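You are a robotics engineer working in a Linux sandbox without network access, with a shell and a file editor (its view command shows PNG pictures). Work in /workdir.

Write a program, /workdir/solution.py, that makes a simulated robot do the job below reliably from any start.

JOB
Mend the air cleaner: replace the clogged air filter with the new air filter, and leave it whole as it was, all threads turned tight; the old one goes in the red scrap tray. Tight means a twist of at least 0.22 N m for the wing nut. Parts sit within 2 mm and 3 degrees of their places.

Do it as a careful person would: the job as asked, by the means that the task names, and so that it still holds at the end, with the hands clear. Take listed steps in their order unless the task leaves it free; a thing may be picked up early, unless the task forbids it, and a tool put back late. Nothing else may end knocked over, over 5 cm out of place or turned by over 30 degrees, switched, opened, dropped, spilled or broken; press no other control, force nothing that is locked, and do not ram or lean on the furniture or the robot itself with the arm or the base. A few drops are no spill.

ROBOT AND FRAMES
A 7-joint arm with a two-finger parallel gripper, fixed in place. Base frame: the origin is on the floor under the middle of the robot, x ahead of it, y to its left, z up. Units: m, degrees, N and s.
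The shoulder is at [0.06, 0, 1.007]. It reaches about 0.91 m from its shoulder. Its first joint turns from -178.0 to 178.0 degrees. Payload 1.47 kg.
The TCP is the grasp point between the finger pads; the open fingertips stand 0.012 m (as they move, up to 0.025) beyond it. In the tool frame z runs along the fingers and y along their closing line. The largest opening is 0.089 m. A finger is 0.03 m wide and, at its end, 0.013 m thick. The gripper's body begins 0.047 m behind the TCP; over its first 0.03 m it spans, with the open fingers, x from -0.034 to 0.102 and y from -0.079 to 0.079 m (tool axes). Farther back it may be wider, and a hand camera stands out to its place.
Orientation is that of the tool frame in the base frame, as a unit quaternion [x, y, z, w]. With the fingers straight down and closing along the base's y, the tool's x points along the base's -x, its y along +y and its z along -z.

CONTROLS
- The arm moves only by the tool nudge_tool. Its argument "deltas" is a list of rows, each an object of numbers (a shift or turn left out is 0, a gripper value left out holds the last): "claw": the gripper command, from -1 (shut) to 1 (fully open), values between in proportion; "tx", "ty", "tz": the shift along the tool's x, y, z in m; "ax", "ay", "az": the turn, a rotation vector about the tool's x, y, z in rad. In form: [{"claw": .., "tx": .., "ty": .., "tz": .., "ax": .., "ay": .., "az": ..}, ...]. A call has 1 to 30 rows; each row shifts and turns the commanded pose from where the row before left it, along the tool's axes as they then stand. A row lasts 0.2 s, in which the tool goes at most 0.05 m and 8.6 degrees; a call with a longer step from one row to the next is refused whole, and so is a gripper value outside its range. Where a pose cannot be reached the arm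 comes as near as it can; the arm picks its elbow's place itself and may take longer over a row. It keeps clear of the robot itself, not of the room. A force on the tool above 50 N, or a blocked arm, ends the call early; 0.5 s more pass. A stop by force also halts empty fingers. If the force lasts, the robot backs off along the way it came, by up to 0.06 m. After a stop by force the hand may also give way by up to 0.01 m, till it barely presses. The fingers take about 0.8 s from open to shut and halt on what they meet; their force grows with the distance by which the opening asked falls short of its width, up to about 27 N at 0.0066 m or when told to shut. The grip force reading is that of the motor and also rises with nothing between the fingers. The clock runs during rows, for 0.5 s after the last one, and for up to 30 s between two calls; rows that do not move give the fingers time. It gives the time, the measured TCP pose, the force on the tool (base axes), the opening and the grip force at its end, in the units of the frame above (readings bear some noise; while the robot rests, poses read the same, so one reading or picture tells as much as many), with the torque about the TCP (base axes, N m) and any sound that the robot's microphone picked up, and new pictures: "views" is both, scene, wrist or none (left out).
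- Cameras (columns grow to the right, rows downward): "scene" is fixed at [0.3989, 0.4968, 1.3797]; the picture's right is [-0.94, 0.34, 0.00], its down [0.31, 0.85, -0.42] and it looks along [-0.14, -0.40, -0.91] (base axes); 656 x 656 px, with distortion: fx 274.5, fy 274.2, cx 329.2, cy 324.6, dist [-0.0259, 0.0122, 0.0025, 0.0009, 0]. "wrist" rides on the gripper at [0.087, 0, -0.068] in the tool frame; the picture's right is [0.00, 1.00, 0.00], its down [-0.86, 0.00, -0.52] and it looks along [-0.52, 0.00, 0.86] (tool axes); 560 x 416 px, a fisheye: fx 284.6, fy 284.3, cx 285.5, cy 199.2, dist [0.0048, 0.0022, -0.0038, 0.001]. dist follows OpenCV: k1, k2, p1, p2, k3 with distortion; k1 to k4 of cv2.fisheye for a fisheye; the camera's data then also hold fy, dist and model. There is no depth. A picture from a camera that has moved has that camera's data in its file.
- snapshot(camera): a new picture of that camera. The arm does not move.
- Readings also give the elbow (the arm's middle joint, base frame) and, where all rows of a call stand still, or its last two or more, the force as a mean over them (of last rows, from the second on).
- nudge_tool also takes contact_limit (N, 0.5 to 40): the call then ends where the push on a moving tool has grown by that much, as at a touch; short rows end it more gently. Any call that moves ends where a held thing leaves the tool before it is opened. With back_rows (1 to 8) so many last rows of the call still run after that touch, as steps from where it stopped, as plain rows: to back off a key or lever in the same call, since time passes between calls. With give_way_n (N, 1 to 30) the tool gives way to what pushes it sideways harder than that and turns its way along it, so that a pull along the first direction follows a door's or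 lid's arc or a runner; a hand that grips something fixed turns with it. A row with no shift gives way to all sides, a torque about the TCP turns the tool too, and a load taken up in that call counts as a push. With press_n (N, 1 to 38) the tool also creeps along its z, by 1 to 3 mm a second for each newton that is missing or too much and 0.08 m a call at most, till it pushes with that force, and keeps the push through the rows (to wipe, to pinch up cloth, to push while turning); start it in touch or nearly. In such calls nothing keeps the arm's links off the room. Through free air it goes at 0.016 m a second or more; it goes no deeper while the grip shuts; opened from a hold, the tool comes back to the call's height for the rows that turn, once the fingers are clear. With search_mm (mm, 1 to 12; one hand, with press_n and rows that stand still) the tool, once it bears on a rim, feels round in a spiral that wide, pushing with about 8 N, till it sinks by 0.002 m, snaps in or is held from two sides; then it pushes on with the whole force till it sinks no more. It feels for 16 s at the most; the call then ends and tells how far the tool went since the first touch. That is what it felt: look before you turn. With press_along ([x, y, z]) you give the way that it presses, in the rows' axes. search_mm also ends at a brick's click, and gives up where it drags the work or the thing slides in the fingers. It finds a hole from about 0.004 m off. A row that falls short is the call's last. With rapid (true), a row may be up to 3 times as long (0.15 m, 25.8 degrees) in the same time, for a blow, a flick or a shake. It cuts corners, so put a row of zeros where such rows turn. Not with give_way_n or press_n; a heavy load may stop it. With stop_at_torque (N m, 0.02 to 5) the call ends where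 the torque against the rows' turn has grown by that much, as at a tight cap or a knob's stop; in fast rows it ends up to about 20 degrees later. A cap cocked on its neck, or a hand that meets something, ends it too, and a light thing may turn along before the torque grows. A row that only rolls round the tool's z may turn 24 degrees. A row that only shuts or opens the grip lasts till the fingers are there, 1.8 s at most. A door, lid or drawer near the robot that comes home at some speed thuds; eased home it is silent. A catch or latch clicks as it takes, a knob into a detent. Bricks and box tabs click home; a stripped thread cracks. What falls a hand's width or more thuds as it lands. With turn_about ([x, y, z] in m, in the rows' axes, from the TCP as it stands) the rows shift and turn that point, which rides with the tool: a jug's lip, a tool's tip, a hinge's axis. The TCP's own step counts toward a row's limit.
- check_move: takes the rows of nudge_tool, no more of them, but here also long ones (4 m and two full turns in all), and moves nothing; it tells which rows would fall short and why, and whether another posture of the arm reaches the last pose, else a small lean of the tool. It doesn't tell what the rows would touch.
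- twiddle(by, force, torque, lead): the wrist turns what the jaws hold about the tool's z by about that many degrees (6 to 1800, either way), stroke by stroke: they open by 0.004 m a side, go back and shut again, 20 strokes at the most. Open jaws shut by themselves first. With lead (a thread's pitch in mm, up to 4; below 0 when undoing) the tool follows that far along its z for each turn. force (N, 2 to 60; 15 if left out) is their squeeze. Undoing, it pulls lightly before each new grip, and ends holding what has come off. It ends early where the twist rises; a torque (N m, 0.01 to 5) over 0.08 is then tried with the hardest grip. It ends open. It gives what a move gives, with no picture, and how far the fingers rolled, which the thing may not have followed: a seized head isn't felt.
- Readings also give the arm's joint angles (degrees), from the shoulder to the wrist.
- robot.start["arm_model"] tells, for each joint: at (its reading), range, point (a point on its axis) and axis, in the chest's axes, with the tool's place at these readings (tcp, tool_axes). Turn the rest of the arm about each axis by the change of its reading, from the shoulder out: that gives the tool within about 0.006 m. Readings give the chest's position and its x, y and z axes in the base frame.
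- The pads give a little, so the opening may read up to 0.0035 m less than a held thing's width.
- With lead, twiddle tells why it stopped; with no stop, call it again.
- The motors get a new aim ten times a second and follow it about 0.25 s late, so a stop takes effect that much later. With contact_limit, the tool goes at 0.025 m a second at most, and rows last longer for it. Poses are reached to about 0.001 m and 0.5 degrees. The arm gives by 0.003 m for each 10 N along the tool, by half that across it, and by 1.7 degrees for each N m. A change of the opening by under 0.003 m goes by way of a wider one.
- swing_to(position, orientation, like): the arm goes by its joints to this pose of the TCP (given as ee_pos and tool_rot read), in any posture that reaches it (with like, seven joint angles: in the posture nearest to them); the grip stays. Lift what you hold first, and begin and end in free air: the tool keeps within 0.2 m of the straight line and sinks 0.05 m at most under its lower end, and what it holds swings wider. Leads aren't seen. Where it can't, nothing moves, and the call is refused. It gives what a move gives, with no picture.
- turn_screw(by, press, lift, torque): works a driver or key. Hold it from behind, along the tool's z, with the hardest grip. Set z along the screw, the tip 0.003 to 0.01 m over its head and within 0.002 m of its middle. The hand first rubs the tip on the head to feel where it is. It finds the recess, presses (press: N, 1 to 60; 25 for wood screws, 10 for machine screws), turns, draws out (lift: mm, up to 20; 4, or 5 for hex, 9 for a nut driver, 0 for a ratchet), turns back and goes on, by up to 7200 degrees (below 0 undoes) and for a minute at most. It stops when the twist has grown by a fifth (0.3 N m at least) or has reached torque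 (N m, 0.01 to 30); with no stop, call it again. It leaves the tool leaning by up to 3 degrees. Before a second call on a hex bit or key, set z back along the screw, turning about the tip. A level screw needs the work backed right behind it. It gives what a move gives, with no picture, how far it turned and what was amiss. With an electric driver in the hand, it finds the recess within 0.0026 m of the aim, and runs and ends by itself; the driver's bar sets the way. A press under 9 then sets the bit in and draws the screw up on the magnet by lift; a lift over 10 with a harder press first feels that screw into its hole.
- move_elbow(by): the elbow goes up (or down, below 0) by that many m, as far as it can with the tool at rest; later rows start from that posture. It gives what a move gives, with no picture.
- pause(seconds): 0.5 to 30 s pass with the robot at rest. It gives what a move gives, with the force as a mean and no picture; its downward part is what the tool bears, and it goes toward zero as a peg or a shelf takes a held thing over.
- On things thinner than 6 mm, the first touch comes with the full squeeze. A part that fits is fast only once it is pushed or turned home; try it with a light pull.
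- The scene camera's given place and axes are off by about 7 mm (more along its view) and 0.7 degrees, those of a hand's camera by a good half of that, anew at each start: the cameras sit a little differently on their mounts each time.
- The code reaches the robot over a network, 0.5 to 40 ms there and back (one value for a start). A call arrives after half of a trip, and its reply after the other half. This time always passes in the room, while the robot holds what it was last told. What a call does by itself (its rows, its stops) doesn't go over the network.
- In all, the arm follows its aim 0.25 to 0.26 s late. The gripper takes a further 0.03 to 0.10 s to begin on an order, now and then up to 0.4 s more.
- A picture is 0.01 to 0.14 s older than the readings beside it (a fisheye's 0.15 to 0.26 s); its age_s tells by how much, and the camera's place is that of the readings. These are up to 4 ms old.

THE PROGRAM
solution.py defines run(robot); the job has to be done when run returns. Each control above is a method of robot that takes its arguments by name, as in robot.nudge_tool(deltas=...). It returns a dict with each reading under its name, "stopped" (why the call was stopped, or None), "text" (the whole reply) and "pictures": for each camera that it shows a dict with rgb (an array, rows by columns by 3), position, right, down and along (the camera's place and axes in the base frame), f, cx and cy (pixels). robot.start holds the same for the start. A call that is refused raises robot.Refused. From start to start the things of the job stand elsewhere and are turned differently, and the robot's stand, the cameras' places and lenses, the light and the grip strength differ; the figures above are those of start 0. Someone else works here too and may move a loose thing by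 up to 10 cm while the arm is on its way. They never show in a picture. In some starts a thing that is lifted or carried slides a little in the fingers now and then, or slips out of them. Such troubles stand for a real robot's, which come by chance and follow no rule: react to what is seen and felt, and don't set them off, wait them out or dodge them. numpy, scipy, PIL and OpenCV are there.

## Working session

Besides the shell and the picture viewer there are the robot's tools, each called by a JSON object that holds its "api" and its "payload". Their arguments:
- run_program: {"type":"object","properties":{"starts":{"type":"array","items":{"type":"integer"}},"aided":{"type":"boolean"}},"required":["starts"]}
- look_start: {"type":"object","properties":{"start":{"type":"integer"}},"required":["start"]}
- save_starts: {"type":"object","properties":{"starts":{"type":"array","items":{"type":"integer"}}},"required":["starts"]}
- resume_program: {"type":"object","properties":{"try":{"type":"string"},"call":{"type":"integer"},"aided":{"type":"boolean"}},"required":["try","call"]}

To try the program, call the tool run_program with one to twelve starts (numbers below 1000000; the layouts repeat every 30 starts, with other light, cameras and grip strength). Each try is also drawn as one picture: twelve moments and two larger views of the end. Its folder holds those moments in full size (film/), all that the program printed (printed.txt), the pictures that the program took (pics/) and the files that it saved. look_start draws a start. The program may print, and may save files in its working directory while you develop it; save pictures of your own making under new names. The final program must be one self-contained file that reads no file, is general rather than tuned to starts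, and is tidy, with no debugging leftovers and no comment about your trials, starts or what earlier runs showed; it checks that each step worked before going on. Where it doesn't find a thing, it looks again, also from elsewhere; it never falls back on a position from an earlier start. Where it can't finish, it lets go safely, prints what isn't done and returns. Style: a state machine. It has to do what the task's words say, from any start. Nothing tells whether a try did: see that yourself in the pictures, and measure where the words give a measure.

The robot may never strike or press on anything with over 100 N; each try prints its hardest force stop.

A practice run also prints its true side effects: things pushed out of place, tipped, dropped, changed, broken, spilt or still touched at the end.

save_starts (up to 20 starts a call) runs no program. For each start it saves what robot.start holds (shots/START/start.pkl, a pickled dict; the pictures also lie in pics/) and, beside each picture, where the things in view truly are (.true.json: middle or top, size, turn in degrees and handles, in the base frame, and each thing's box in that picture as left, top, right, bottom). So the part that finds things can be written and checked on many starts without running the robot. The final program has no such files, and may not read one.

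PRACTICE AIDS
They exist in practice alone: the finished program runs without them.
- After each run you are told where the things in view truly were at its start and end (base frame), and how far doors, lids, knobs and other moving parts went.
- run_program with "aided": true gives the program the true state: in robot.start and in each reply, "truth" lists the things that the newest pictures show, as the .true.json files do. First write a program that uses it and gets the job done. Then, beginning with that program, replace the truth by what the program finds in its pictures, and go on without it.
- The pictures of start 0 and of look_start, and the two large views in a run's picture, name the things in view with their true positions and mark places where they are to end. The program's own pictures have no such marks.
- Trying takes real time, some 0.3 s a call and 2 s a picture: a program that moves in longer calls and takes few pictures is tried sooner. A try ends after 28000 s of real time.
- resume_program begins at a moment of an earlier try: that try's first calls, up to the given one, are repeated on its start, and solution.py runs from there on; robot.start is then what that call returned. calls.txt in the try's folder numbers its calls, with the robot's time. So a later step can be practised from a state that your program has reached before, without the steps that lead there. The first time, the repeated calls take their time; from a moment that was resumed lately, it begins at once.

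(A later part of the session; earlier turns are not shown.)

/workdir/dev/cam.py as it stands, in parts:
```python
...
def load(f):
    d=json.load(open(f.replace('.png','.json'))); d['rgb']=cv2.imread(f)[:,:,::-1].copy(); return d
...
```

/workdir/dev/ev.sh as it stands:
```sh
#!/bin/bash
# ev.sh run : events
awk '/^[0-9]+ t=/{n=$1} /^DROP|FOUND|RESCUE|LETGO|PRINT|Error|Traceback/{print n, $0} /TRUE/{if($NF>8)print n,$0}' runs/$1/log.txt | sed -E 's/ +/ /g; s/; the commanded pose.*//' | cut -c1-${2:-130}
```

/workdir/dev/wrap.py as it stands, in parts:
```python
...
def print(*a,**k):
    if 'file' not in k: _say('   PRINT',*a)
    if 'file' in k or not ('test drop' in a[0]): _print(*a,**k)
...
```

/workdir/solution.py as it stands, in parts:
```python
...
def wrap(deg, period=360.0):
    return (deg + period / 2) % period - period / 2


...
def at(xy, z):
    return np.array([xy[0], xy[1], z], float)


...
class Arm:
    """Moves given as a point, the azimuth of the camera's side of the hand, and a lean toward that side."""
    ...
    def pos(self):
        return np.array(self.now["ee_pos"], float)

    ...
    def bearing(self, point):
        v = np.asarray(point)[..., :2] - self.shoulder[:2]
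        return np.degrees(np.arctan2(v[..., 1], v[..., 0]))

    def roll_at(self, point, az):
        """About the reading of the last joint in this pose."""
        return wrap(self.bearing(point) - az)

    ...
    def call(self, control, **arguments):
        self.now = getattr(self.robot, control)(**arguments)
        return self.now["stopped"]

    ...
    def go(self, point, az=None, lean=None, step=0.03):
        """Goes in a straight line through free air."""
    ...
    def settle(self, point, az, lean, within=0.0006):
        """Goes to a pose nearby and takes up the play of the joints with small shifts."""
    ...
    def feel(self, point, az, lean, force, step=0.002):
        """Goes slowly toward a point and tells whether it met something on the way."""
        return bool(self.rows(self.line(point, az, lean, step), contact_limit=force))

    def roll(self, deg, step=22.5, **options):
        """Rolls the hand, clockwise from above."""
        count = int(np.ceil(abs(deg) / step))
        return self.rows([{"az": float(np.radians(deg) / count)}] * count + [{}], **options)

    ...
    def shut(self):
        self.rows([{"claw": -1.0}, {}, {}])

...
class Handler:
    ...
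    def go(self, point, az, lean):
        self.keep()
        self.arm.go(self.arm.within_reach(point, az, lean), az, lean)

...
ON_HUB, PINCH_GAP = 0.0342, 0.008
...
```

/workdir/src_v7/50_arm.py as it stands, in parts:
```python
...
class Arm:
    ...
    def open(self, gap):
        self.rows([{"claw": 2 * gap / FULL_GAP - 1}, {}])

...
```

```bash
cd /workdir; for s in 128 134 135 139; do echo == $s; dev/ev.sh 049_start$s; done; cat dev/f.sh; grep -n "did not close" runs/049_start128/log.txt
```

```text
== 128
239 PRINT start_nut: the fingers did not close on the wing nut
251 FOUND wing nut [508 -492 749] tilt 0 toward -170 merit 0.79 from axis 258
259 RESCUE wing nut grip 0 against 0 lean 0 gap 3.2
268 LETGO lean 0 of 0
434 PRINT The air cleaner is mended.
== 134
119 PRINT unscrew: a part slipped out of the fingers
214 PRINT fit_cover: a part slipped out of the fingers
241 PRINT fit_cover: a part slipped out of the fingers
425 PRINT The air cleaner is mended.
== 135
149 PRINT remove_cover: a part slipped out of the fingers
154 TRUE air cleaner cover [746 159 790] yaw 128.0 tilt 40
158 FOUND cover [740 173 793] tilt 31 toward 65 merit 0.75 from axis 77
164 FOUND cover [747 157 791] tilt 44 toward -33 merit 0.76 from axis 90
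172 RESCUE cover grip 0 against 54 lean 10 gap 38.3
183 LETGO lean 30 of 54
268 PRINT fit_cover: a part slipped out of the fingers
459 PRINT The air cleaner is mended.
== 139
260 PRINT start_nut: the wing nut must be taken anew with the hand upright
419 PRINT The air cleaner is mended.
#!/bin/bash
awk -v a=$2 -v b=$3 '/^[0-9]+ t=/{n=$1} n>=a&&n<=b' runs/$1/log.txt | grep -E "^[0-9]|HELD|${5:-HELD}" | sed -E "s/ ff=[0-9.]+//; s/\{'views': 'wrist'\}//; s/'contact_limit'/cl/; s/stopped in //; s/t=[0-9.]+ //; s/ Tz=-?0\.0[0-9]?//; s/([0-9]+) [a-z_]+\//\1 /; s/; the commanded.*//; s/the force on the tool changed.*/touch/; s/ +/ /g" | cut -c1-${4:-170}
323:   PRINT start_nut: the fingers did not close on the wing nut
```

View /workdir/runs/049_start135/film.png

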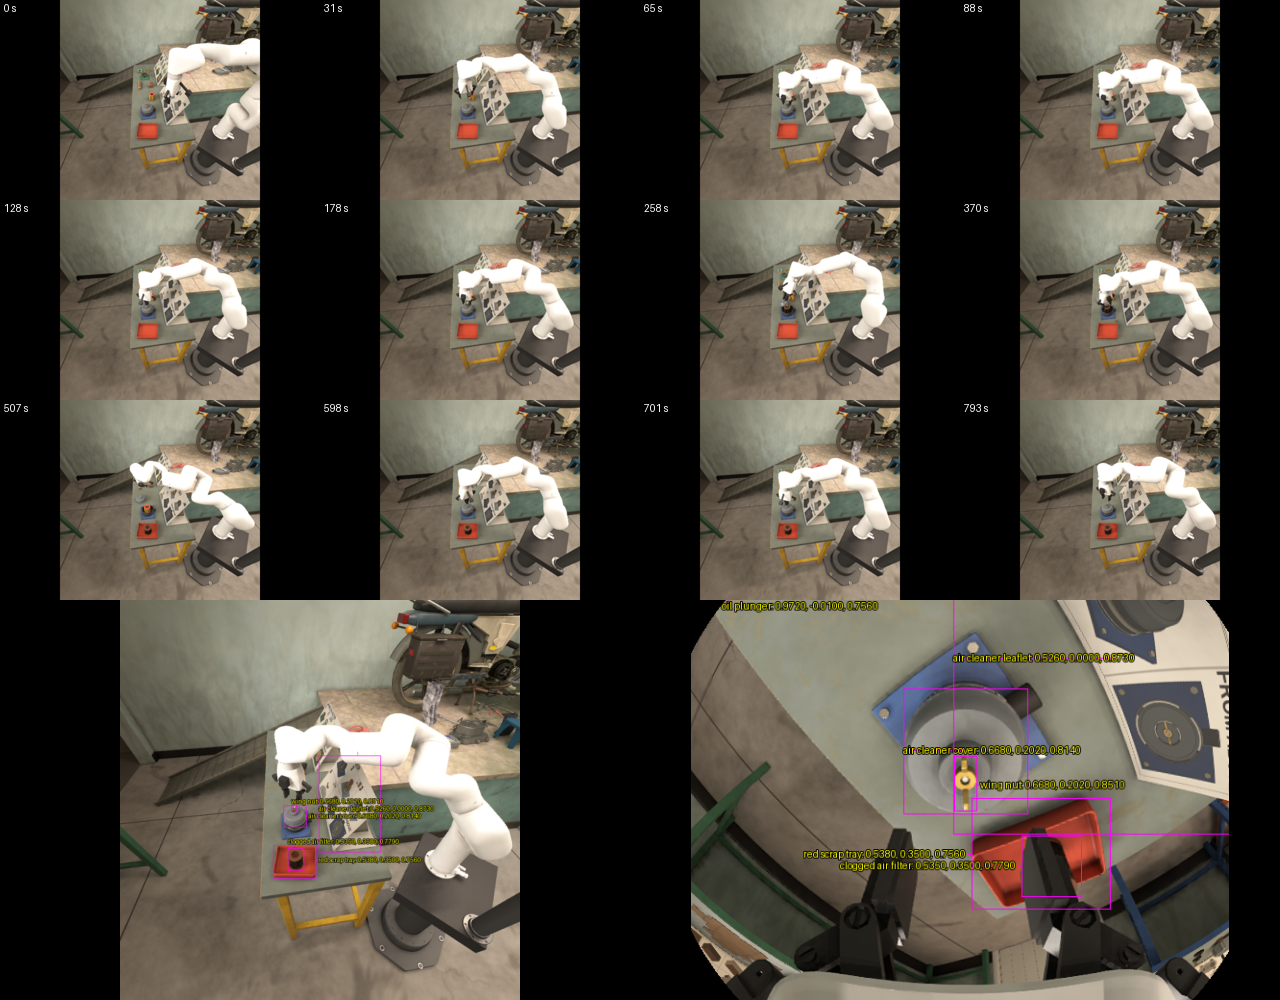

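```bash
cd /workdir; dev/f.sh 049_start128 222 250 190 "TRUE|fit"; echo; dev/f.sh 049_start139 240 275 170 "TRUE"
```

```text
222 fit_part/insert/feel 14 {cl: 4.0} p=[271.4 -596.8 856.7] az=-74.7 L=20.3 gap=37.9 F=[1.5 -0.4 1.8] q3=-4 q7=5 
223 fit_part/insert/check_hold/look 1 p=[271.4 -596.8 856.7] az=-74.7 L=20.3 gap=37.9 F=[1.0 -0.0 2.8] q3=-4 q7=5 
 HELD air cleaner cover [-13.2 -0.4 39.6] yaw 45.0 tilt 0
 fit check_hold/sight_hold [-0.0224, -0.0002, 0.064, 19.5458] 0.88
224 fit_part/insert/release/open 2 p=[271.4 -596.7 856.8] az=-74.7 L=20.1 gap=60.4 F=[-0.1 0.0 0.3] q3=-4 q7=5 
225 fit_part/insert/release/rise/feel 6 {cl: 12.0} p=[271.4 -596.5 878.4] az=-74.6 L=19.8 gap=60.4 F=[0.1 0.2 0.2] q3=-4 q7=4 
226 fit_part/insert/release/rise/go/go 5 p=[270.9 -596.4 941.7] az=-74.7 L=20.0 gap=60.4 F=[-0.2 -0.1 -0.2] q3=-5 q7=5 
227 expect_seated/is_seated/view_from/travel/go/go 5 p=[272.6 -597.3 939.4] az=-74.8 L=0.0 gap=60.4 F=[-0.2 0.1 -0.2] q3=-4 q7=3 
228 expect_seated/is_seated/view_from/look 1 p=[272.6 -597.2 939.4] az=-74.8 L=0.0 gap=60.4 F=[-0.0 -0.1 -0.1] q3=-4 q7=3 
 fit is_seated/find_on_axis [0.7877, -0.8447, 0.0008] 0.81
 fit is_seated/find_on_axis [0.7877, -1.202, 0.0008] 0.8
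 fit is_seated/find_on_axis [0.7879, 6.2261, 0.0008] 0.8
229 pick/travel/go/go 6 p=[272.1 -597.5 939.3] az=-44.8 L=0.0 gap=60.4 F=[-0.1 -0.3 -0.0] q3=0 q7=-26 
230 pick/travel/go/go 12 p=[534.3 -478.2 939.5] az=-44.8 L=0.0 gap=60.4 F=[0.7 0.1 0.2] q3=3 q7=0 
231 pick/travel/feel 11 {cl: 5.0} p=[534.7 -477.0 884.5] az=-45.2 L=-0.1 gap=60.4 F=[0.2 0.8 0.1] q3=5 q7=2 
232 pick/look 1 p=[534.8 -477.1 885.0] az=-45.2 L=0.0 gap=60.4 F=[-0.0 -0.3 -0.2] q3=5 q7=2 
 fit find_part/best_standing [0.535, -0.4778, 135.0379] 0.8
 fit find_part/best_standing [0.5745, -0.5146, 44.6631] 0.57
 fit find_part/best_standing [0.4615, -0.6202, 64.8917] 0.31
233 pick/travel/feel 14 {cl: 5.0} p=[534.8 -478.0 820.3] az=-45.2 L=-0.1 gap=60.4 F=[1.2 -0.1 0.9] q3=5 q7=2 
234 pick/look 1 p=[534.9 -478.0 821.0] az=-45.2 L=0.0 gap=60.4 F=[-0.1 -0.1 -0.2] q3=5 q7=2 
 fit find_part/best_standing [0.5347, -0.4778, 134.9481] 0.74
235 pick/grasp/travel/go 3 p=[535.5 -477.0 814.9] az=-44.7 L=0.0 gap=60.4 F=[0.1 -0.1 -0.0] q3=5 q7=2 
236 pick/grasp/open 2 p=[535.5 -477.0 814.8] az=-44.7 L=0.0 gap=15.6 F=[-0.2 -0.1 -0.1] q3=5 q7=2 
237 pick/grasp/settle/go 3 p=[534.4 -478.2 802.8] az=-45.2 L=0.0 gap=15.6 F=[-0.1 -0.1 -0.3] q3=5 q7=2 
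238 pick/grasp/feel 7 {cl: 3.0} p=[534.2 -477.6 775.1] az=-45.2 L=0.0 gap=15.6 F=[0.6 -0.7 -0.5] q3=4 q7=2 
239 pick/grasp/shut 3 p=[534.2 -477.6 775.2] az=-45.2 L=0.0 gap=0.1 F=[-0.0 -0.1 -0.0] q3=4 q7=2 
240 withdraw/open 2 p=[534.2 -477.6 775.3] az=-45.2 L=0.0 gap=14.9 F=[-0.2 0.2 -0.1] q3=4 q7=2 
241 withdraw/rise/feel 6 {cl: 12.0} p=[534.6 -477.9 799.8] az=-45.2 L=0.0 gap=14.9 F=[-0.4 -1.3 -0.1] q3=4 q7=2 
242 withdraw/rise/go/go 7 p=[533.7 -479.7 940.1] az=-45.2 L=0.0 gap=14.9 F=[-0.4 0.3 0.2] q3=4 q7=1 
243 search/look_round/travel/go/go 12 p=[273.3 -595.4 940.3] az=-45.2 L=0.0 gap=14.9 F=[-0.2 -0.2 -0.3] q3=1 q7=-25 
244 search/look_round/travel/go/go 12 p=[272.0 -597.9 940.3] az=29.7 L=-0.1 gap=14.9 F=[-0.2 0.1 0.2] q3=12 q7=-96 
245 search/look_round/travel/go/go 12 p=[536.2 -475.6 966.9] az=29.9 L=0.3 gap=14.9 F=[0.3 0.2 0.2] q3=16 q7=-70 
246 search/look_round/travel/go 3 p=[535.1 -478.2 965.1] az=29.9 L=-0.1 gap=14.9 F=[0.0 -0.2 0.1] q3=16 q7=-71 
247 search/look_round/look 1 p=[535.1 -478.2 965.1] az=29.9 L=-0.1 gap=14.9 F=[0.3 0.1 0.3] q3=16 q7=-71 
 TRUE wing nut [509 -493 749] yaw 130.0 tilt 0
248 search/look_round/go/go 13 p=[533.1 -478.3 963.5] az=-45.0 L=-0.3 gap=14.9 F=[0.0 -0.3 0.0] q3=3 q7=1 
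249 search/look_round/look 1 p=[533.0 -478.4 963.4] az=-45.0 L=-0.3 gap=14.9 F=[0.1 0.1 0.1] q3=3 q7=1 
250 search/look_round/go/go 13 p=[534.8 -477.8 964.3] az=-120.3 L=0.1 gap=14.9 F=[-0.1 -0.0 0.1] q3=-10 q7=72 

240 pick/look 1 p=[589.5 -379.5 884.2] az=44.2 L=-0.4 gap=59.7 F=[-0.1 0.1 0.0] q3=16 q7=-74 
241 pick/travel/feel 13 {cl: 5.0} p=[592.6 -378.6 820.1] az=44.2 L=-0.0 gap=59.7 F=[0.0 0.0 0.6] q3=17 q7=-72 
242 pick/look 1 p=[592.7 -378.4 820.5] az=44.2 L=-0.0 gap=59.7 F=[0.2 0.1 -0.1] q3=17 q7=-72 
 TRUE wing nut [642 -386 749] yaw 45.0 tilt 0
243 pick/travel/rise/feel 6 {cl: 12.0} p=[592.7 -377.9 845.5] az=44.3 L=0.2 gap=59.7 F=[-0.3 0.3 0.3] q3=18 q7=-72 
244 pick/travel/rise/go/go 6 p=[592.7 -378.0 940.4] az=44.3 L=0.1 gap=59.7 F=[-0.3 0.2 0.1] q3=18 q7=-74 
245 pick/travel/go/go 4 p=[631.4 -380.1 939.8] az=44.7 L=5.3 gap=59.7 F=[0.7 -0.1 0.0] q3=19 q7=-75 
246 pick/travel/feel 12 {cl: 5.0} p=[641.7 -389.2 885.1] az=44.8 L=4.7 gap=59.7 F=[-0.5 0.2 0.2] q3=18 q7=-75 
247 pick/look 1 p=[641.6 -389.2 885.5] az=44.7 L=4.8 gap=59.7 F=[-0.1 0.2 0.0] q3=18 q7=-75 
248 pick/travel/feel 13 {cl: 5.0} p=[638.9 -386.7 822.7] az=45.1 L=4.9 gap=59.7 F=[-0.6 0.2 0.0] q3=18 q7=-76 
249 pick/look 1 p=[639.0 -386.5 822.5] az=45.1 L=4.9 gap=59.7 F=[0.1 -0.2 -0.1] q3=18 q7=-76 
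250 pick/grasp/travel/go 3 p=[640.6 -387.3 815.5] az=44.6 L=5.0 gap=59.7 F=[-0.1 0.1 -0.4] q3=18 q7=-75 
251 pick/grasp/open 2 p=[640.6 -387.3 815.5] az=44.6 L=5.0 gap=16.4 F=[-0.0 0.0 -0.0] q3=18 q7=-75 
252 pick/grasp/settle/go 3 p=[639.9 -386.8 803.7] az=44.6 L=5.0 gap=16.4 F=[0.1 0.3 -0.1] q3=17 q7=-75 
253 pick/grasp/settle 3 p=[640.9 -387.2 803.8] az=44.6 L=5.0 gap=16.4 F=[-0.2 -0.1 -0.1] q3=17 q7=-75 
254 pick/grasp/feel 7 {cl: 3.0} p=[640.4 -389.0 776.8] az=45.1 L=5.0 gap=16.4 F=[-0.8 0.8 -0.3] q3=17 q7=-76 
255 pick/grasp/settle 3 p=[640.8 -387.8 776.8] az=45.1 L=5.0 gap=16.4 F=[0.1 -0.1 -0.0] q3=17 q7=-76 
256 pick/grasp/shut 3 p=[640.6 -387.7 775.7] az=45.1 L=5.0 gap=2.8 F=[0.2 -0.2 -0.0] q3=17 q7=-76 
257 pick/grasp/look 1 p=[640.6 -387.7 775.7] az=45.1 L=5.0 gap=2.8 F=[0.1 -0.4 -0.3] q3=17 q7=-76 
258 pick/grasp/lift/rise/feel 6 {cl: 12.0} p=[642.1 -387.8 801.6] az=45.1 L=5.0 gap=2.8 F=[0.6 -0.6 -0.7] q3=17 q7=-76 
259 pick/grasp/lift/rise/go/go 6 p=[639.3 -386.0 905.7] az=45.1 L=5.1 gap=2.8 F=[-0.1 0.4 0.1] q3=18 q7=-76 
260 pick/grasp/lift/check_hold/look 1 p=[639.1 -386.1 905.5] az=45.1 L=5.1 gap=2.8 F=[-0.3 -0.1 0.1] q3=18 q7=-76 
 HELD wing nut [0.5 -0.3 26.6] yaw 45.0 tilt 0
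261 lift/check_hold/look 1 p=[639.2 -386.1 905.6] az=45.1 L=5.1 gap=2.8 F=[0.1 -0.3 -0.2] q3=18 q7=-76 
262 park/carry/travel/go/go 5 p=[603.3 -334.1 905.4] az=45.0 L=5.0 gap=2.8 F=[-0.2 0.3 -0.1] q3=22 q7=-72 
263 park/carry/travel/go/go 12 p=[604.1 -335.4 904.2] az=-30.0 L=5.0 gap=2.8 F=[-0.2 0.2 -0.1] q3=6 q7=1 
264 park/carry/travel/go/go 3 p=[604.3 -335.1 905.3] az=-30.0 L=4.9 gap=2.8 F=[-0.1 -0.1 -0.0] q3=6 q7=0 
265 park/carry/check_hold/look 1 p=[604.2 -335.1 905.3] az=-30.0 L=4.9 gap=2.8 F=[-0.0 -0.4 -0.3] q3=6 q7=0 
 HELD wing nut [-0.3 -0.0 26.4] yaw -30.0 tilt 0
266 park/set_down/travel/feel 21 {cl: 5.0} p=[605.2 -335.8 800.7] az=-30.0 L=4.9 gap=2.8 F=[0.4 0.1 -0.3] q3=5 q7=1 
267 park/set_down/check_hold/look 1 p=[605.2 -335.6 800.6] az=-30.0 L=4.9 gap=2.8 F=[-0.2 -0.3 -0.0] q3=5 q7=1 
 HELD wing nut [-0.5 -0.4 26.7] yaw -30.0 tilt 0
268 park/set_down/feel 23 {cl: 2.0} p=[605.4 -335.3 775.5] az=-30.0 L=5.0 gap=2.8 F=[0.1 1.2 0.5] q3=4 q7=1 STOP row 15: touch
269 park/set_down/release/open 2 p=[605.4 -335.3 775.5] az=-30.0 L=5.0 gap=20.1 F=[-0.0 -0.2 0.2] q3=4 q7=1 
270 park/set_down/release/rise/feel 6 {cl: 12.0} p=[605.2 -334.5 800.9] az=-30.0 L=4.9 gap=20.1 F=[0.2 -0.1 0.1] q3=5 q7=1 
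271 park/set_down/release/rise/go/go 7 p=[605.0 -335.1 940.9] az=-30.0 L=5.1 gap=20.1 F=[0.1 0.0 0.4] q3=5 q7=0 
272 withdraw/open 2 p=[605.0 -335.0 940.9] az=-30.0 L=5.1 gap=34.8 F=[0.0 -0.1 0.0] q3=5 q7=0 
273 search/look_round/travel/go/go 8 p=[506.1 -462.9 938.9] az=-30.0 L=4.9 gap=34.8 F=[-0.3 -0.3 -0.1] q3=2 q7=-17 
274 search/look_round/travel/go/go 12 p=[504.7 -461.5 939.6] az=43.3 L=0.1 gap=34.8 F=[0.3 0.2 -0.1] q3=12 q7=-85 
275 search/look_round/travel/go/go 8 p=[609.0 -336.9 963.8] az=43.3 L=0.1 gap=34.8 F=[0.0 0.0 -0.0] q3=17 q7=-70 
```

```bash
cd /workdir; cat src/*.py > /tmp/final.py; awk 'length>130{print FILENAME":"FNR": "length}' src/*.py; awk 'length>120' /tmp/final.py | wc -l
cat > dev/unused.py <<'E'
import ast,sys,re,collections
src=open(sys.argv[1]).read(); t=ast.parse(src)
loads=collections.Counter()
for n in ast.walk(t):
    if isinstance(n,ast.Name) and isinstance(n.ctx,ast.Load): loads[n.id]+=1
    if isinstance(n,ast.Attribute) and isinstance(n.ctx,ast.Load): loads[n.attr]+=1
    if isinstance(n,ast.Constant) and isinstance(n.value,str): loads[n.value]+=1
for n in ast.walk(t):
    if isinstance(n,(ast.FunctionDef,ast.ClassDef)) and not loads[n.name] and not n.name.startswith('__'): print('unused def',n.name)
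    if isinstance(n,ast.Attribute) and isinstance(n.ctx,ast.Store) and not loads[n.attr]: print('unused attr',n.attr)
    if isinstance(n,(ast.Import,ast.ImportFrom)):
        for a in n.names:
            if not loads[a.asname or a.name]: print('unused import',a.name)
for n in t.body:
    if isinstance(n,ast.Assign):
        for m in ast.walk(n):
            if isinstance(m,ast.Name) and isinstance(m.ctx,ast.Store) and not loads[m.id]: print('unused global',m.id)
for f in ast.walk(t):
    if isinstance(f,ast.FunctionDef):
        l={m.id for m in ast.walk(f) if isinstance(m,ast.Name) and isinstance(m.ctx,ast.Load)}
        s={m.id for m in ast.walk(f) if isinstance(m,ast.Name) and isinstance(m.ctx,ast.Store)}|{a.arg for a in f.args.args}
        u=s-l-{'_','self'}
        if u: print('unused local',f.name,u)
E
python3 dev/unused.py /tmp/final.py; cat dev/ed.py; python3 -c "import numpy,cv2,sys;print(numpy.__version__,cv2.__version__,sys.version)"
```

```text
src/20_find.py:55: 145
src/30_bench.py:41: 131
src/30_bench.py:98: 134
src/30_bench.py:109: 140
src/60_hands.py:86: 145
src/70_job.py:77: 144
34
def sub(f,a,b,n=1):
    f='/workdir/src/'+f if '/' not in f else f
    s=open(f).read(); assert a in s,(f,a); open(f,'w').write(s.replace(a,b,n))
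def cut(f,a,b,new):
    f='/workdir/src/'+f if '/' not in f else f
    s=open(f).read(); i=s.index(a); j=s.index(b,i) if b else len(s); open(f,'w').write(s[:i]+new+s[j:])
2.3.5 4.12.0 3.13.15 (main, Aug  5 2026, 12:25:43) [GCC 15.3.0]
```

```bash
cd /workdir; grep -h HEARD runs/04[69]*/log.txt | sed -E 's/.*HEARD//' | sort | uniq -c | sort -rn | head; awk 'length>120{print FILENAME":"FNR": "$0}' src/*.py
```

```text
      5  thud
src/10_geom.py:115:         return ramp(self.tint[..., 0] - 0.5 * np.abs(self.tint[..., 1]) + 0.2 * ramp(self.rgb[..., 0], 215, 245), 0.3, 0.5)
src/15_fit.py:79:     sights are (view, part) pairs, a part being a tuple of traces; place(values, view, part) gives the part's turn and shift.
src/15_fit.py:96:                     edges = edge_marks(view, getattr(view, trace.image), points, tangents, max(reach, int(2 * trace.slack)))
src/17_parts.py:26:           Trace("redness", [turned((FILTER_R, 0), (FILTER_R, CAP_H))], [turned((FILTER_R, CAP_H), (FILTER_R, FILTER_H))]))
src/20_find.py:44:     return (1.0, (r > FILTER_BORE) & (r < FILTER_R)), (-0.5, r < FILTER_BORE - 0.003), (-0.5, abs(r - FILTER_R - 0.005) < 0.004)
src/20_find.py:55:     return (0.8, r < HUB_R), (0.3, wings), (-1.0, (r > HUB_R + 0.005) & (r < WING_R) & (abs(y) > 0.006)), (-2.0, abs(r - WING_R - 0.009) < 0.004)
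src/20_find.py:59:     return peaks(view, view.red, BENCH_Z + TRAY_H - 0.004, middle, half, 0.005, tray_shape, np.arange(0, 180, 6.0), count, 0.15)
src/20_find.py:77:     guesses = [[*place[:2], toward + wrap(yaw + side - toward, 180)] for place, yaw, toward in spots for side in (0, 90)]
src/20_find.py:100:     return next((a for a, b in combinations([pose for pose in poses if pose is not None], 2) if flat(a, b) < 0.004), None)
src/20_find.py:110:     fits = [fit(place, [(view, traces)], [kind.seat + up, yaw, 0], [0.004, 15, 0.0005], (8, 4, 2)) for up, yaw in starts]
src/30_bench.py:39:             view.marks = np.maximum(view.brass, view.red * view.beside(self.things[SCRAP_TRAY])) * ramp(light, -1.0, -0.6)
src/30_bench.py:41:             brown = ramp(red, 0.08, 0.16) * ramp(-red, -0.8, -0.65) * ramp(blue, -0.45, -0.3) * ramp(0.6 * red - light, 0.22, 0.45)
src/30_bench.py:44:             grey = ramp(blue, 0.025, 0.06) * ramp(-blue, -0.3, -0.2) * ramp(-red, -0.14, -0.08) * ramp(light, -1.0, -0.7)
src/30_bench.py:98:         distance = np.where(free, ndimage.distance_transform_edt(free) - 0.5, 0.5 - ndimage.distance_transform_cdt(~free)) * self.CELL
src/30_bench.py:101:             cells = np.concatenate([self.grid.index(points)[..., ::-1], (points[..., 2:] - BENCH_Z) / self.CELL - 0.5], -1)
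src/30_bench.py:109:         return self.room(np.maximum.reduce([heights] + [cv2.warpAffine(walls, s, walls.shape, flags=cv2.INTER_NEAREST) for s in stretches]))
src/50_arm.py:33:                       for out, z in ((0.0, tips(gap)), (0.007, tips(gap)), (0.013, tips(gap)), (0.018, 0.0), (0.04, -0.025))])
src/50_arm.py:213:             hand.append(box((-0.016, 0.016), (side * (half - 0.001), side * (half + 0.016)), (-0.03, tips(self.gap) + 0.001)))
src/60_hands.py:8: SEARCH = [np.zeros(3)] + [radius * heading(deg) for radius, gap in ((0.0015, 60), (0.003, 45)) for deg in range(0, 360, gap)]
src/60_hands.py:24:         """The point under the part's middle and level with its lowest point, in the tool's axes, at a lean of the hand."""
src/60_hands.py:86:         return [(wing_tips - down(az + top + flip, tip) @ wing_tip_pad(tip, HUB_R), az + top + flip, tip) for flip, tip in ((0, -15), (180, 35))]
src/60_hands.py:106:             leans = [(0.0, hold.lean)] if hold else [(abs(lean) * (0.01 if kind is WING_NUT else 0.0006), lean) for lean in LEANS]
src/60_hands.py:120:                     later = [ease(*pose, 0.05) - 0.08 * ~arm.reaches(*pose) for pose in self.next_grasps(feet[fine], az, lean)]
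src/60_hands.py:179:                 place = self.in_front(max(arm.pos, point, key=lambda end: flat(end, self.axis)) if self.hold else self.axis, z)
src/60_hands.py:235:                 if pose is not None and kind not in self.balked and self.gap_around(kind, at(pose, BENCH_Z)[None]) > kind.radius:
src/60_hands.py:302:         """The grasps that let a fallen part be stood up, each as its cost, its hold and the hand's point, azimuth and lean."""
src/60_hands.py:328:         for az, lean, along, floor in product(azimuths, range(-20, 41, 10), np.linspace(-0.012, 0.012, 5), (0.001, PLATE_H)):
src/60_hands.py:345:         """The grasp of a fallen part that has most room and lets it be stood up best (hold, point, azimuth, lean), or None."""
src/60_hands.py:356:             palm, fingers = palm_room(clear, path, hand).min(), clear(path[:, None] + finger_points(hold.grip.opening) @ hand.T)
src/60_hands.py:359:             tried = sum(np.linalg.norm(tcp - point) < 0.015 and np.trace(hand.T @ was) > 2.85 for point, was in self.tried[kind])
src/60_hands.py:365:             ways += self.ways_to_shift_nut(rot, foot) if kind is WING_NUT else self.ways_to_shift_filter(kind, rot, foot)
src/60_hands.py:457:         arm.feel(at(arm.pos, self.tcp_for(at(arm.pos, BENCH_Z - 0.01), arm.az, arm.lean)[2]), arm.az, arm.lean, 2.0, step=0.004)
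src/70_job.py:77:         reds = [(arm.bearing(place), flat(place, arm.shoulder)) for score, place, _ in find_trays(scene, arm.shoulder, 0.95, 3) if score > 0.35]
src/70_job.py:106:             return turn(UP, values[8 if part is PLATE else 9]), at(values[6:8], BENCH_Z if part is PLATE else WING_NUT.seat)
```

```bash
cd /workdir; grep -E "snug" runs/049_start130/log.txt | sed -E 's/ p=.*Tz/ Tz/' | cut -c1-110 | tail -22; grep -B3 "snug" runs/049_start130/log.txt | head -4 | cut -c1-250
```

```text
367 t=626.4 tighten/snug/twist pause {'seconds': 0.5} Tz=0.14 q3=-13 q7=85  
368 t=627.4 tighten/snug/twist pause {'seconds': 0.5} Tz=0.05 q3=-13 q7=85  
369 t=628.3 tighten/snug/roll 2  Tz=0.47 q3=-13 q7=89  
370 t=629.4 tighten/snug/twist pause {'seconds': 0.5} Tz=0.35 q3=-13 q7=89  
371 t=630.4 tighten/snug/twist pause {'seconds': 0.5} Tz=0.3 q3=-14 q7=90  
372 t=631.4 tighten/snug/twist pause {'seconds': 0.5} Tz=0.22 q3=-14 q7=90  
373 t=632.4 tighten/snug/twist pause {'seconds': 0.5} Tz=0.11 q3=-14 q7=90  
374 t=633.3 tighten/snug/roll 2  Tz=0.46 q3=-14 q7=94  
375 t=634.4 tighten/snug/twist pause {'seconds': 0.5} Tz=0.36 q3=-14 q7=94  
376 t=635.4 tighten/snug/twist pause {'seconds': 0.5} Tz=0.32 q3=-14 q7=94  
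377 t=636.4 tighten/snug/twist pause {'seconds': 0.5} Tz=0.31 q3=-14 q7=94  
378 t=637.4 tighten/snug/twist pause {'seconds': 0.5} Tz=0.16 q3=-14 q7=94  
379 t=639.1 tighten/snug/roll 2  Tz=0.52 q3=-15 q7=98  
380 t=640.1 tighten/snug/twist pause {'seconds': 0.5} Tz=0.46 q3=-15 q7=99  
381 t=641.1 tighten/snug/twist pause {'seconds': 0.5} Tz=0.32 q3=-15 q7=99  
382 t=642.2 tighten/snug/twist pause {'seconds': 0.5} Tz=0.21 q3=-15 q7=99  
383 t=643.2 tighten/snug/twist pause {'seconds': 0.5} Tz=0.3 q3=-15 q7=99  
384 t=644.1 tighten/snug/roll 2  Tz=0.64 q3=-16 q7=103  
385 t=645.1 tighten/snug/twist pause {'seconds': 0.5} Tz=0.64 q3=-16 q7=103  
386 t=646.2 tighten/snug/twist pause {'seconds': 0.5} Tz=0.54 q3=-16 q7=103  
387 t=647.2 tighten/snug/twist pause {'seconds': 0.5} Tz=0.44 q3=-16 q7=103  
388 t=648.2 tighten/snug/twist pause {'seconds': 0.5} Tz=0.39 q3=-16 q7=103  
346 t=600.5 tighten/next_stroke/regrip/settle 3  p=[668.3 201.3 877.4] az=108.6 L=0.2 gap=50.1 ff=0.0 F=[-0.0 0.3 0.0] Tz=0.01 q3=19 q7=-83  
347 t=602.2 tighten/next_stroke/regrip/shut 3  p=[668.3 201.3 877.3] az=108.6 L=0.2 gap=3.2 ff=26.0 F=[0.1 -0.1 0.0] Tz=-0.01 q3=19 q7=-83  
348 t=607.3 tighten/roll 24 {'stop_at_torque': 0.2} p=[668.0 201.6 876.9] az=-52.6 L=-0.1 gap=3.7 ff=25.5 F=[0.2 1.9 0.1] Tz=-0.13 q3=-9 q7=67 STOP stopped in row 21: the torque grew by the amount asked; the commanded pose is now the meas 
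349 t=608.3 tighten/snug/roll 2  p=[668.0 201.6 876.9] az=-56.7 L=-0.1 gap=3.7 ff=25.5 F=[0.1 1.1 -0.6] Tz=0.14 q3=-10 q7=71  
```

```bash
cd /workdir; cat dev/mkr.sh; ls dev; grep -nE "unscrew/(roll|pinch_nut/regrip/shut)" runs/049_start130/log.txt | head -4 | cut -c1-200; tail -6 runs/049_start130/log.txt | cut -c1-200; sed -n '386,393p' runs/049_start130/calls.txt | cut -c1-150
```

```text
#!/bin/bash
# mkr.sh FROM CALL PART STACK NEAR STOP
cd /workdir; (cat src/*.py dev/wrap.py; echo "FROM='$1'; CALL=$2; PART='$3'; STACK='$4'; NEAR=$5; STOP=${6:-1}"; cat dev/resume.py) > solution.py; python3 -c "import ast;ast.parse(open('solution.py').read())"
board.py
cal11.pkl
cam.py
chain.sh
crop.py
drops.py
e1.py
e2.py
e3.py
e4.py
e5.py
e6.py
e7.py
e8.py
e9.py
ed.py
ev.sh
f.sh
inject.py
kin.py
lg.sh
lib0.py
margins.py
mk.sh
mki.sh
mkr.sh
mont.py
pv.py
resume.py
short.sh
top.sh
unused.py
wrap.py
52:26 t=56.3 unscrew/pinch_nut/regrip/shut 3  p=[668.0 201.7 876.7] az=-44.7 L=0.2 gap=3.3 ff=25.2 F=[-0.1 -0.1 0.0] Tz=-0.04 q3=-15 q7=57  
53:27 t=58.4 unscrew/roll 8  p=[668.1 201.8 877.2] az=108.6 L=0.3 gap=3.3 ff=25.3 F=[-1.7 3.1 0.9] Tz=0.0 q3=13 q7=-85  
61:35 t=71.0 unscrew/roll 10  p=[667.9 202.1 877.6] az=108.4 L=0.1 gap=3.1 ff=25.4 F=[-2.3 2.2 -0.3] Tz=0.05 q3=14 q7=-85  
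66:40 t=80.2 unscrew/roll 9  p=[668.3 201.0 878.4] az=108.3 L=-0.2 gap=3.8 ff=25.4 F=[-3.2 -4.4 3.1] Tz=-0.02 q3=13 q7=-85  
   fit nut_on_stud/find_on_axis [0.8416, 88.9946, -0.0002] 0.93
   fit nut_on_stud/find_on_axis [0.8417, 89.0551, -0.0002] 0.93
   fit nut_on_stud/find_on_axis [0.8417, 89.172, -0.0002] 0.92
   fit nut_on_stud/find_on_axis [0.8416, 148.3301, -0.0002] 0.36
393 t=655.7 inspect/rise/go/go 3  p=[667.7 203.3 940.7] az=-91.8 L=0.3 gap=50.2 ff=0.0 F=[-0.0 0.1 0.6] Tz=0.0 q3=-17 q7=105  
   PRINT The air cleaner is mended.
386 646.2 s pause
387 647.2 s pause
388 648.2 s pause
389 651.1 s nudge_tool
390 652.5 s nudge_tool
391 653.6 s nudge_tool
392 654.3 s nudge_tool
393 655.7 s nudge_tool
```

```bash
cd /workdir; cat > dev/twist.py <<'E'

def run(robot):
    import pickle
    d=pickle.load(open('/workdir/runs/049_start130/log.pkl','rb')) if False else None
    robot.start.setdefault('arm_model',{'point':[[0,0,0],[0.06,0,0]]})
    arm=Arm(robot); axis=at([0.668,0.2017],0)
    if arm.gap>0.02:
        az=-91.0
        arm.go(at(axis,0.915),az,0); arm.open(PINCH_GAP)
        arm.settle(at(axis,0.842+ON_HUB+0.012),az,0)
        arm.feel(at(axis,0.842+ON_HUB-0.004),az,0,2.0,step=0.001)
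        arm.settle(at(axis,arm.pos[2]+0.001),az,0); arm.shut()
    az0=arm.az; out=[]
    for k in range(16):
        arm.roll(-4); t0=arm.now['ft_torque'][2]
        arm.call('nudge_tool',deltas=[{}],views='wrist')
        y=[t['yaw'] for t in arm.now.get('truth',[]) if t['name']=='wing nut']
        out.append(f"{wrap(arm.az-az0):.0f}:{t0}/{arm.now['ft_torque'][2]} y{y[0] if y else ''}")
    print(' | '.join(out))
E
cat src/*.py dev/twist.py > solution.py
```

```text
(no output)
```

{"api": "resume_program", "payload": {"try": "049_start130", "call": 26, "aided": true}}

```text
start 130: the program ran to its end; ended at 84 s after 32 calls; force stops 0; side effects: ac nut is still touched; picture: runs/050_start130/film.png
truly, at the start (base frame, m): new air filter middle [0.783, 0.119, 0.775], turned -130.0 degrees; air cleaner cover middle [0.668, 0.202, 0.814], turned 135.0 degrees; wing nut middle [0.668, 0.202, 0.851], turned 135.0 degrees; scrap top [0.537, 0.325, 0.744], turned 146.0 degrees; air cleaner leaflet middle [0.491, 0.051, 0.873], turned 137.0 degrees
truly, at the end (base frame, m): new air filter middle [0.783, 0.119, 0.775], turned -130.0 degrees; air cleaner cover middle [0.668, 0.202, 0.815], turned 135.0 degrees; wing nut middle [0.668, 0.202, 0.851], turned -161.0 degrees; scrap top [0.537, 0.325, 0.744], turned 146.0 degrees; red scrap tray middle [0.537, 0.325, 0.756], turned 146.0 degrees; air cleaner leaflet middle [0.491, 0.051, 0.873], turned 137.0 degrees; short socket wrench middle [0.898, -0.12, 0.807], turned -135.0 degrees
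4:-0.05/-0.02 y139.0 | 8:-0.03/-0.01 y143.0 | 12:0.01/0.0 y147.0 | 16:-0.02/-0.03 y151.0 | 20:-0.06/-0.04 y155.0 | 24:0.02/-0.04 y159.0 | 28:-0.02/-0.02 y163.0 | 32:0.0/-0.03 y167.0 | 36:-0.04/0.0 y171.0 | 40:-0.02/-0.06 y175.0 | 44:-0.03/-0.02 y179.0 | 47:0.01/-0.03 y-177.0 | 52:-0.01/0.03 y-173.0 | 56:-0.01/0.03 y-169.0 | 60:-0.01/0.01 y-165.0 | 64:0.0/-0.04 y-161.0
```

{"api": "resume_program", "payload": {"try": "049_start130", "call": 393, "aided": true}}

```text
start 130: the program ran to its end; ended at 692 s after 42 calls; force stops 0; side effects: none; picture: runs/051_start130/film.png
truly, at the start (base frame, m): new air filter middle [0.783, 0.119, 0.775], turned -130.0 degrees; air cleaner cover middle [0.668, 0.202, 0.814], turned 135.0 degrees; wing nut middle [0.668, 0.202, 0.851], turned 135.0 degrees; scrap top [0.537, 0.325, 0.744], turned 146.0 degrees; air cleaner leaflet middle [0.491, 0.051, 0.873], turned 137.0 degrees
truly, at the end (base frame, m): air cleaner cover middle [0.668, 0.201, 0.814], turned 136.0 degrees; wing nut middle [0.668, 0.202, 0.851], turned -75.0 degrees; clogged air filter middle [0.537, 0.325, 0.779], turned 135.0 degrees; scrap top [0.537, 0.325, 0.744], turned 146.0 degrees; red scrap tray middle [0.537, 0.325, 0.756], turned 146.0 degrees; air cleaner leaflet middle [0.491, 0.051, 0.873], turned 137.0 degrees
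4:-0.01/0.0 y-75.0 | 8:0.03/0.0 y-75.0 | 12:0.0/-0.02 y-75.0 | 16:-0.02/0.03 y-75.0 | 20:0.02/-0.01 y-75.0 | 24:0.02/-0.01 y-75.0 | 28:0.0/0.02 y-75.0 | 32:0.0/-0.02 y-75.0 | 36:-0.02/-0.01 y-75.0 | 40:0.01/-0.03 y-75.0 | 44:0.04/0.03 y-75.0 | 48:-0.01/0.03 y-75.0 | 52:0.05/-0.01 y-75.0 | 56:0.02/-0.02 y-75.0 | 60:-0.03/-0.03 y-75.0 | 64:0.01/-0.02 y-75.0
```

```bash
cd /workdir; ls runs/051_start130 runs/051_start130/pics | head -40; tail -45 runs/051_start130/calls.txt | head -16; cat runs/051_start130/printed.txt | cut -c1-200; grep -n "TRUE wing nut" runs/049_start130/log.txt | tail -8
```

```text
runs/051_start130:
calls.txt
film
film.png
pics
printed.txt
solution.py

runs/051_start130/pics:
458_wrist.json
458_wrist.png
460_wrist.json
460_wrist.png
462_wrist.json
462_wrist.png
464_wrist.json
464_wrist.png
466_wrist.json
466_wrist.png
468_wrist.json
468_wrist.png
470_wrist.json
470_wrist.png
472_wrist.json
472_wrist.png
474_wrist.json
474_wrist.png
476_wrist.json
476_wrist.png
478_wrist.json
478_wrist.png
480_wrist.json
480_wrist.png
482_wrist.json
482_wrist.png
484_wrist.json
484_wrist.png
486_wrist.json
486_wrist.png
488_wrist.json
391 650.6 s nudge_tool
392 651.4 s nudge_tool
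393 652.7 s nudge_tool
394 654.0 s nudge_tool
395 655.4 s nudge_tool
396 656.5 s nudge_tool
397 657.6 s nudge_tool
398 659.4 s nudge_tool
399 660.6 s nudge_tool
400 661.7 s nudge_tool
401 662.8 s nudge_tool
402 664.0 s nudge_tool
403 665.3 s nudge_tool
404 666.2 s nudge_tool
405 666.9 s nudge_tool
406 667.9 s nudge_tool
4:-0.01/0.0 y-75.0 | 8:0.03/0.0 y-75.0 | 12:0.0/-0.02 y-75.0 | 16:-0.02/0.03 y-75.0 | 20:0.02/-0.01 y-75.0 | 24:0.02/-0.01 y-75.0 | 28:0.0/0.02 y-75.0 | 32:0.0/-0.02 y-75.0 | 36:-0.02/-0.01 y-75.0 | 4
6:   TRUE wing nut [668 202 851] yaw 135.0 tilt 0
177:   TRUE wing nut [710 62 749] yaw -165.0 tilt 0
382:   TRUE wing nut [668 202 856] yaw 58.0 tilt 0
496:   TRUE wing nut [668 202 851] yaw -91.0 tilt 0
```

View /workdir/runs/051_start130/film.png

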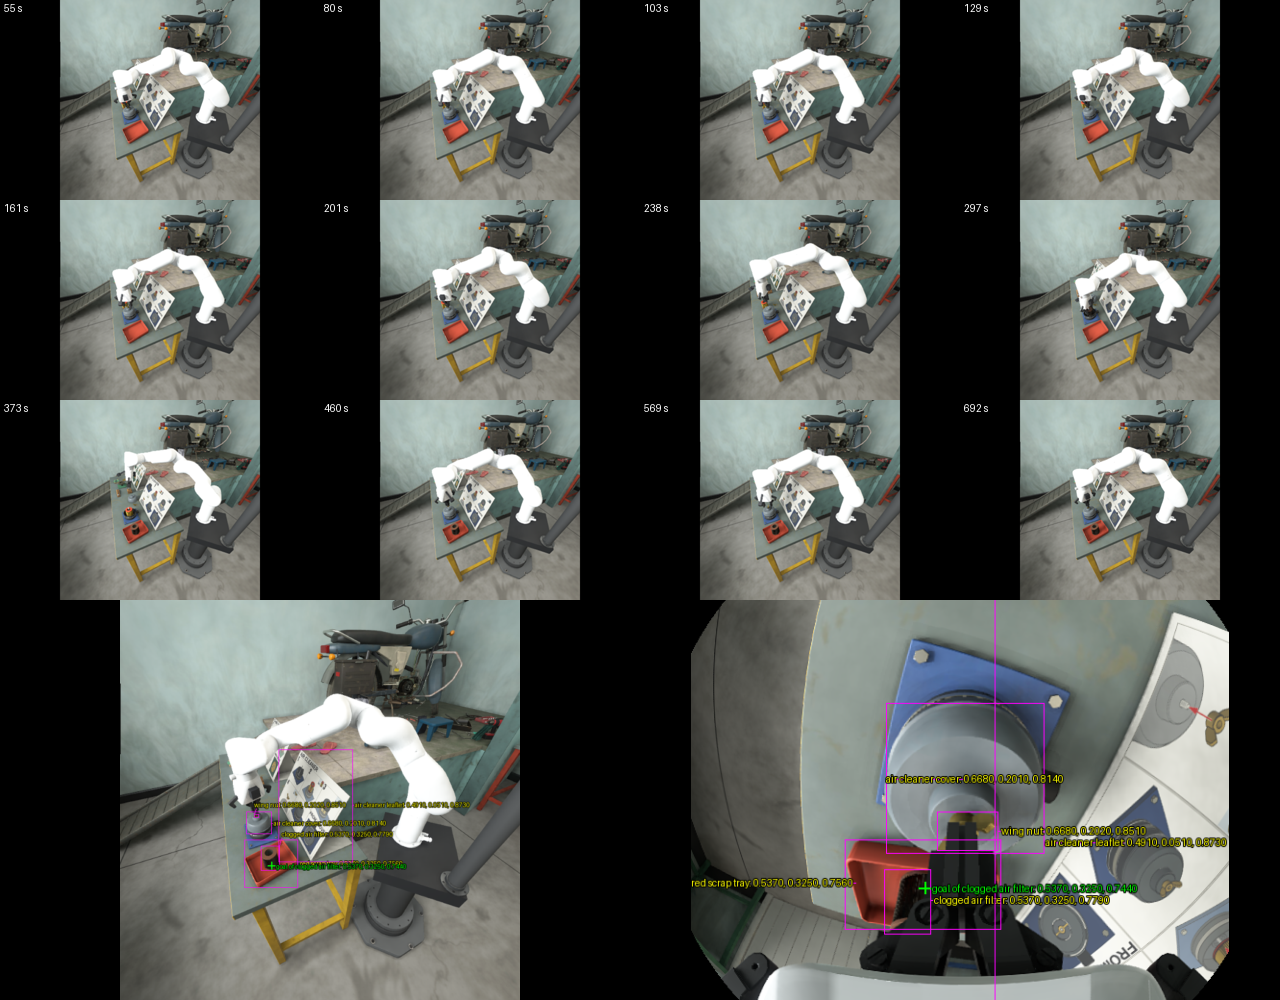

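```bash
cd /workdir; cat > dev/twist.py <<'E'

def run(robot):
    robot.start.setdefault('arm_model',{'point':[[0,0,0],[0.06,0,0]]})
    arm=Arm(robot); axis=at([0.668,0.2017],0)
    def yaw():
        arm.call('nudge_tool',deltas=[{}],views='wrist')
        return [t['yaw'] for t in arm.now.get('truth',[]) if t['name']=='wing nut'][0]
    y=yaw(); print('before',y, round(arm.az,1))
    az=arm.bearing(axis)-wrap(arm.roll_at(axis,y),180)
    arm.go(at(axis,0.915),az,0); arm.open(PINCH_GAP)
    arm.settle(at(axis,0.842+ON_HUB+0.012),az,0)
    arm.feel(at(axis,0.842+ON_HUB-0.004),az,0,2.0,step=0.001)
    arm.settle(at(axis,arm.pos[2]+0.001),az,0); arm.shut()
    print('pinched',yaw(),arm.gap,arm.pos[2])
    az0=arm.az
    for sense,n in ((1,7),(-1,22)):
        out=[]
        for k in range(n):
            arm.roll(3*sense); t0=arm.now['ft_torque'][2]; y=yaw()
            out.append(f"{wrap(arm.az-az0):.0f}:{t0}/{arm.now['ft_torque'][2]} y{y:.0f}")
        print(' | '.join(out))
E
cat src/*.py dev/twist.py > solution.py
```

```text
(no output)
```

{"api": "resume_program", "payload": {"try": "049_start130", "call": 393, "aided": true}}

```text
start 130: the program ran to its end; ended at 720 s after 68 calls; force stops 0; side effects: ac nut is still touched; picture: runs/052_start130/film.png
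truly, at the start (base frame, m): new air filter middle [0.783, 0.119, 0.775], turned -130.0 degrees; air cleaner cover middle [0.668, 0.202, 0.814], turned 135.0 degrees; wing nut middle [0.668, 0.202, 0.851], turned 135.0 degrees; scrap top [0.537, 0.325, 0.744], turned 146.0 degrees; air cleaner leaflet middle [0.491, 0.051, 0.873], turned 137.0 degrees
truly, at the end (base frame, m): air cleaner cover middle [0.668, 0.201, 0.814], turned 136.0 degrees; wing nut middle [0.668, 0.202, 0.851], turned -30.0 degrees; clogged air filter middle [0.537, 0.325, 0.779], turned 135.0 degrees; scrap top [0.537, 0.325, 0.744], turned 146.0 degrees; red scrap tray middle [0.537, 0.325, 0.756], turned 146.0 degrees; air cleaner leaflet middle [0.491, 0.051, 0.873], turned 137.0 degrees; oil plunger middle [0.972, -0.01, 0.756], turned 135.0 degrees
before -75.0 -76.6
pinched -75.0 0.0036 0.8773
-2:0.65/0.58 y-76 | -5:0.7/0.72 y-77 | -8:0.76/0.72 y-79 | -10:0.8/0.77 y-81 | -13:0.8/0.74 y-84 | -16:0.84/0.82 y-86 | -19:0.85/0.82 y-87
-17:0.74/0.75 y-88 | -14:0.52/0.49 y-88 | -13:-0.46/-0.3 y-88 | -10:-0.76/-0.7 y-87 | -7:-0.74/-0.69 y-85 | -4:-0.71/-0.66 y-81 | -1:-0.53/-0.54 y-77 | 2:-0.52/-0.42 y-74 | 5:-0.43/-0.47 y-71 | 9:-0.44/-0.41 y-67 | 11:-0.32/-0.27 y-64 | 14:-0.37/-0.27 y-61 | 18:-0.3/-0.21 y-58 | 21:-0.36/-0.19 y-55 | 24:-0.3/-0.21 y-52 | 27:-0.22/-0.18 y-49 | 30:-0.18/-0.1 y-46 | 33:-0.17/-0.08 y-42 | 36:-0.16/-0.09 y-40 | 39:-0.15/-0.09 y-36 | 42:-0.11/-0.03 y-34 | 45:-0.09/-0.06 y-30
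```

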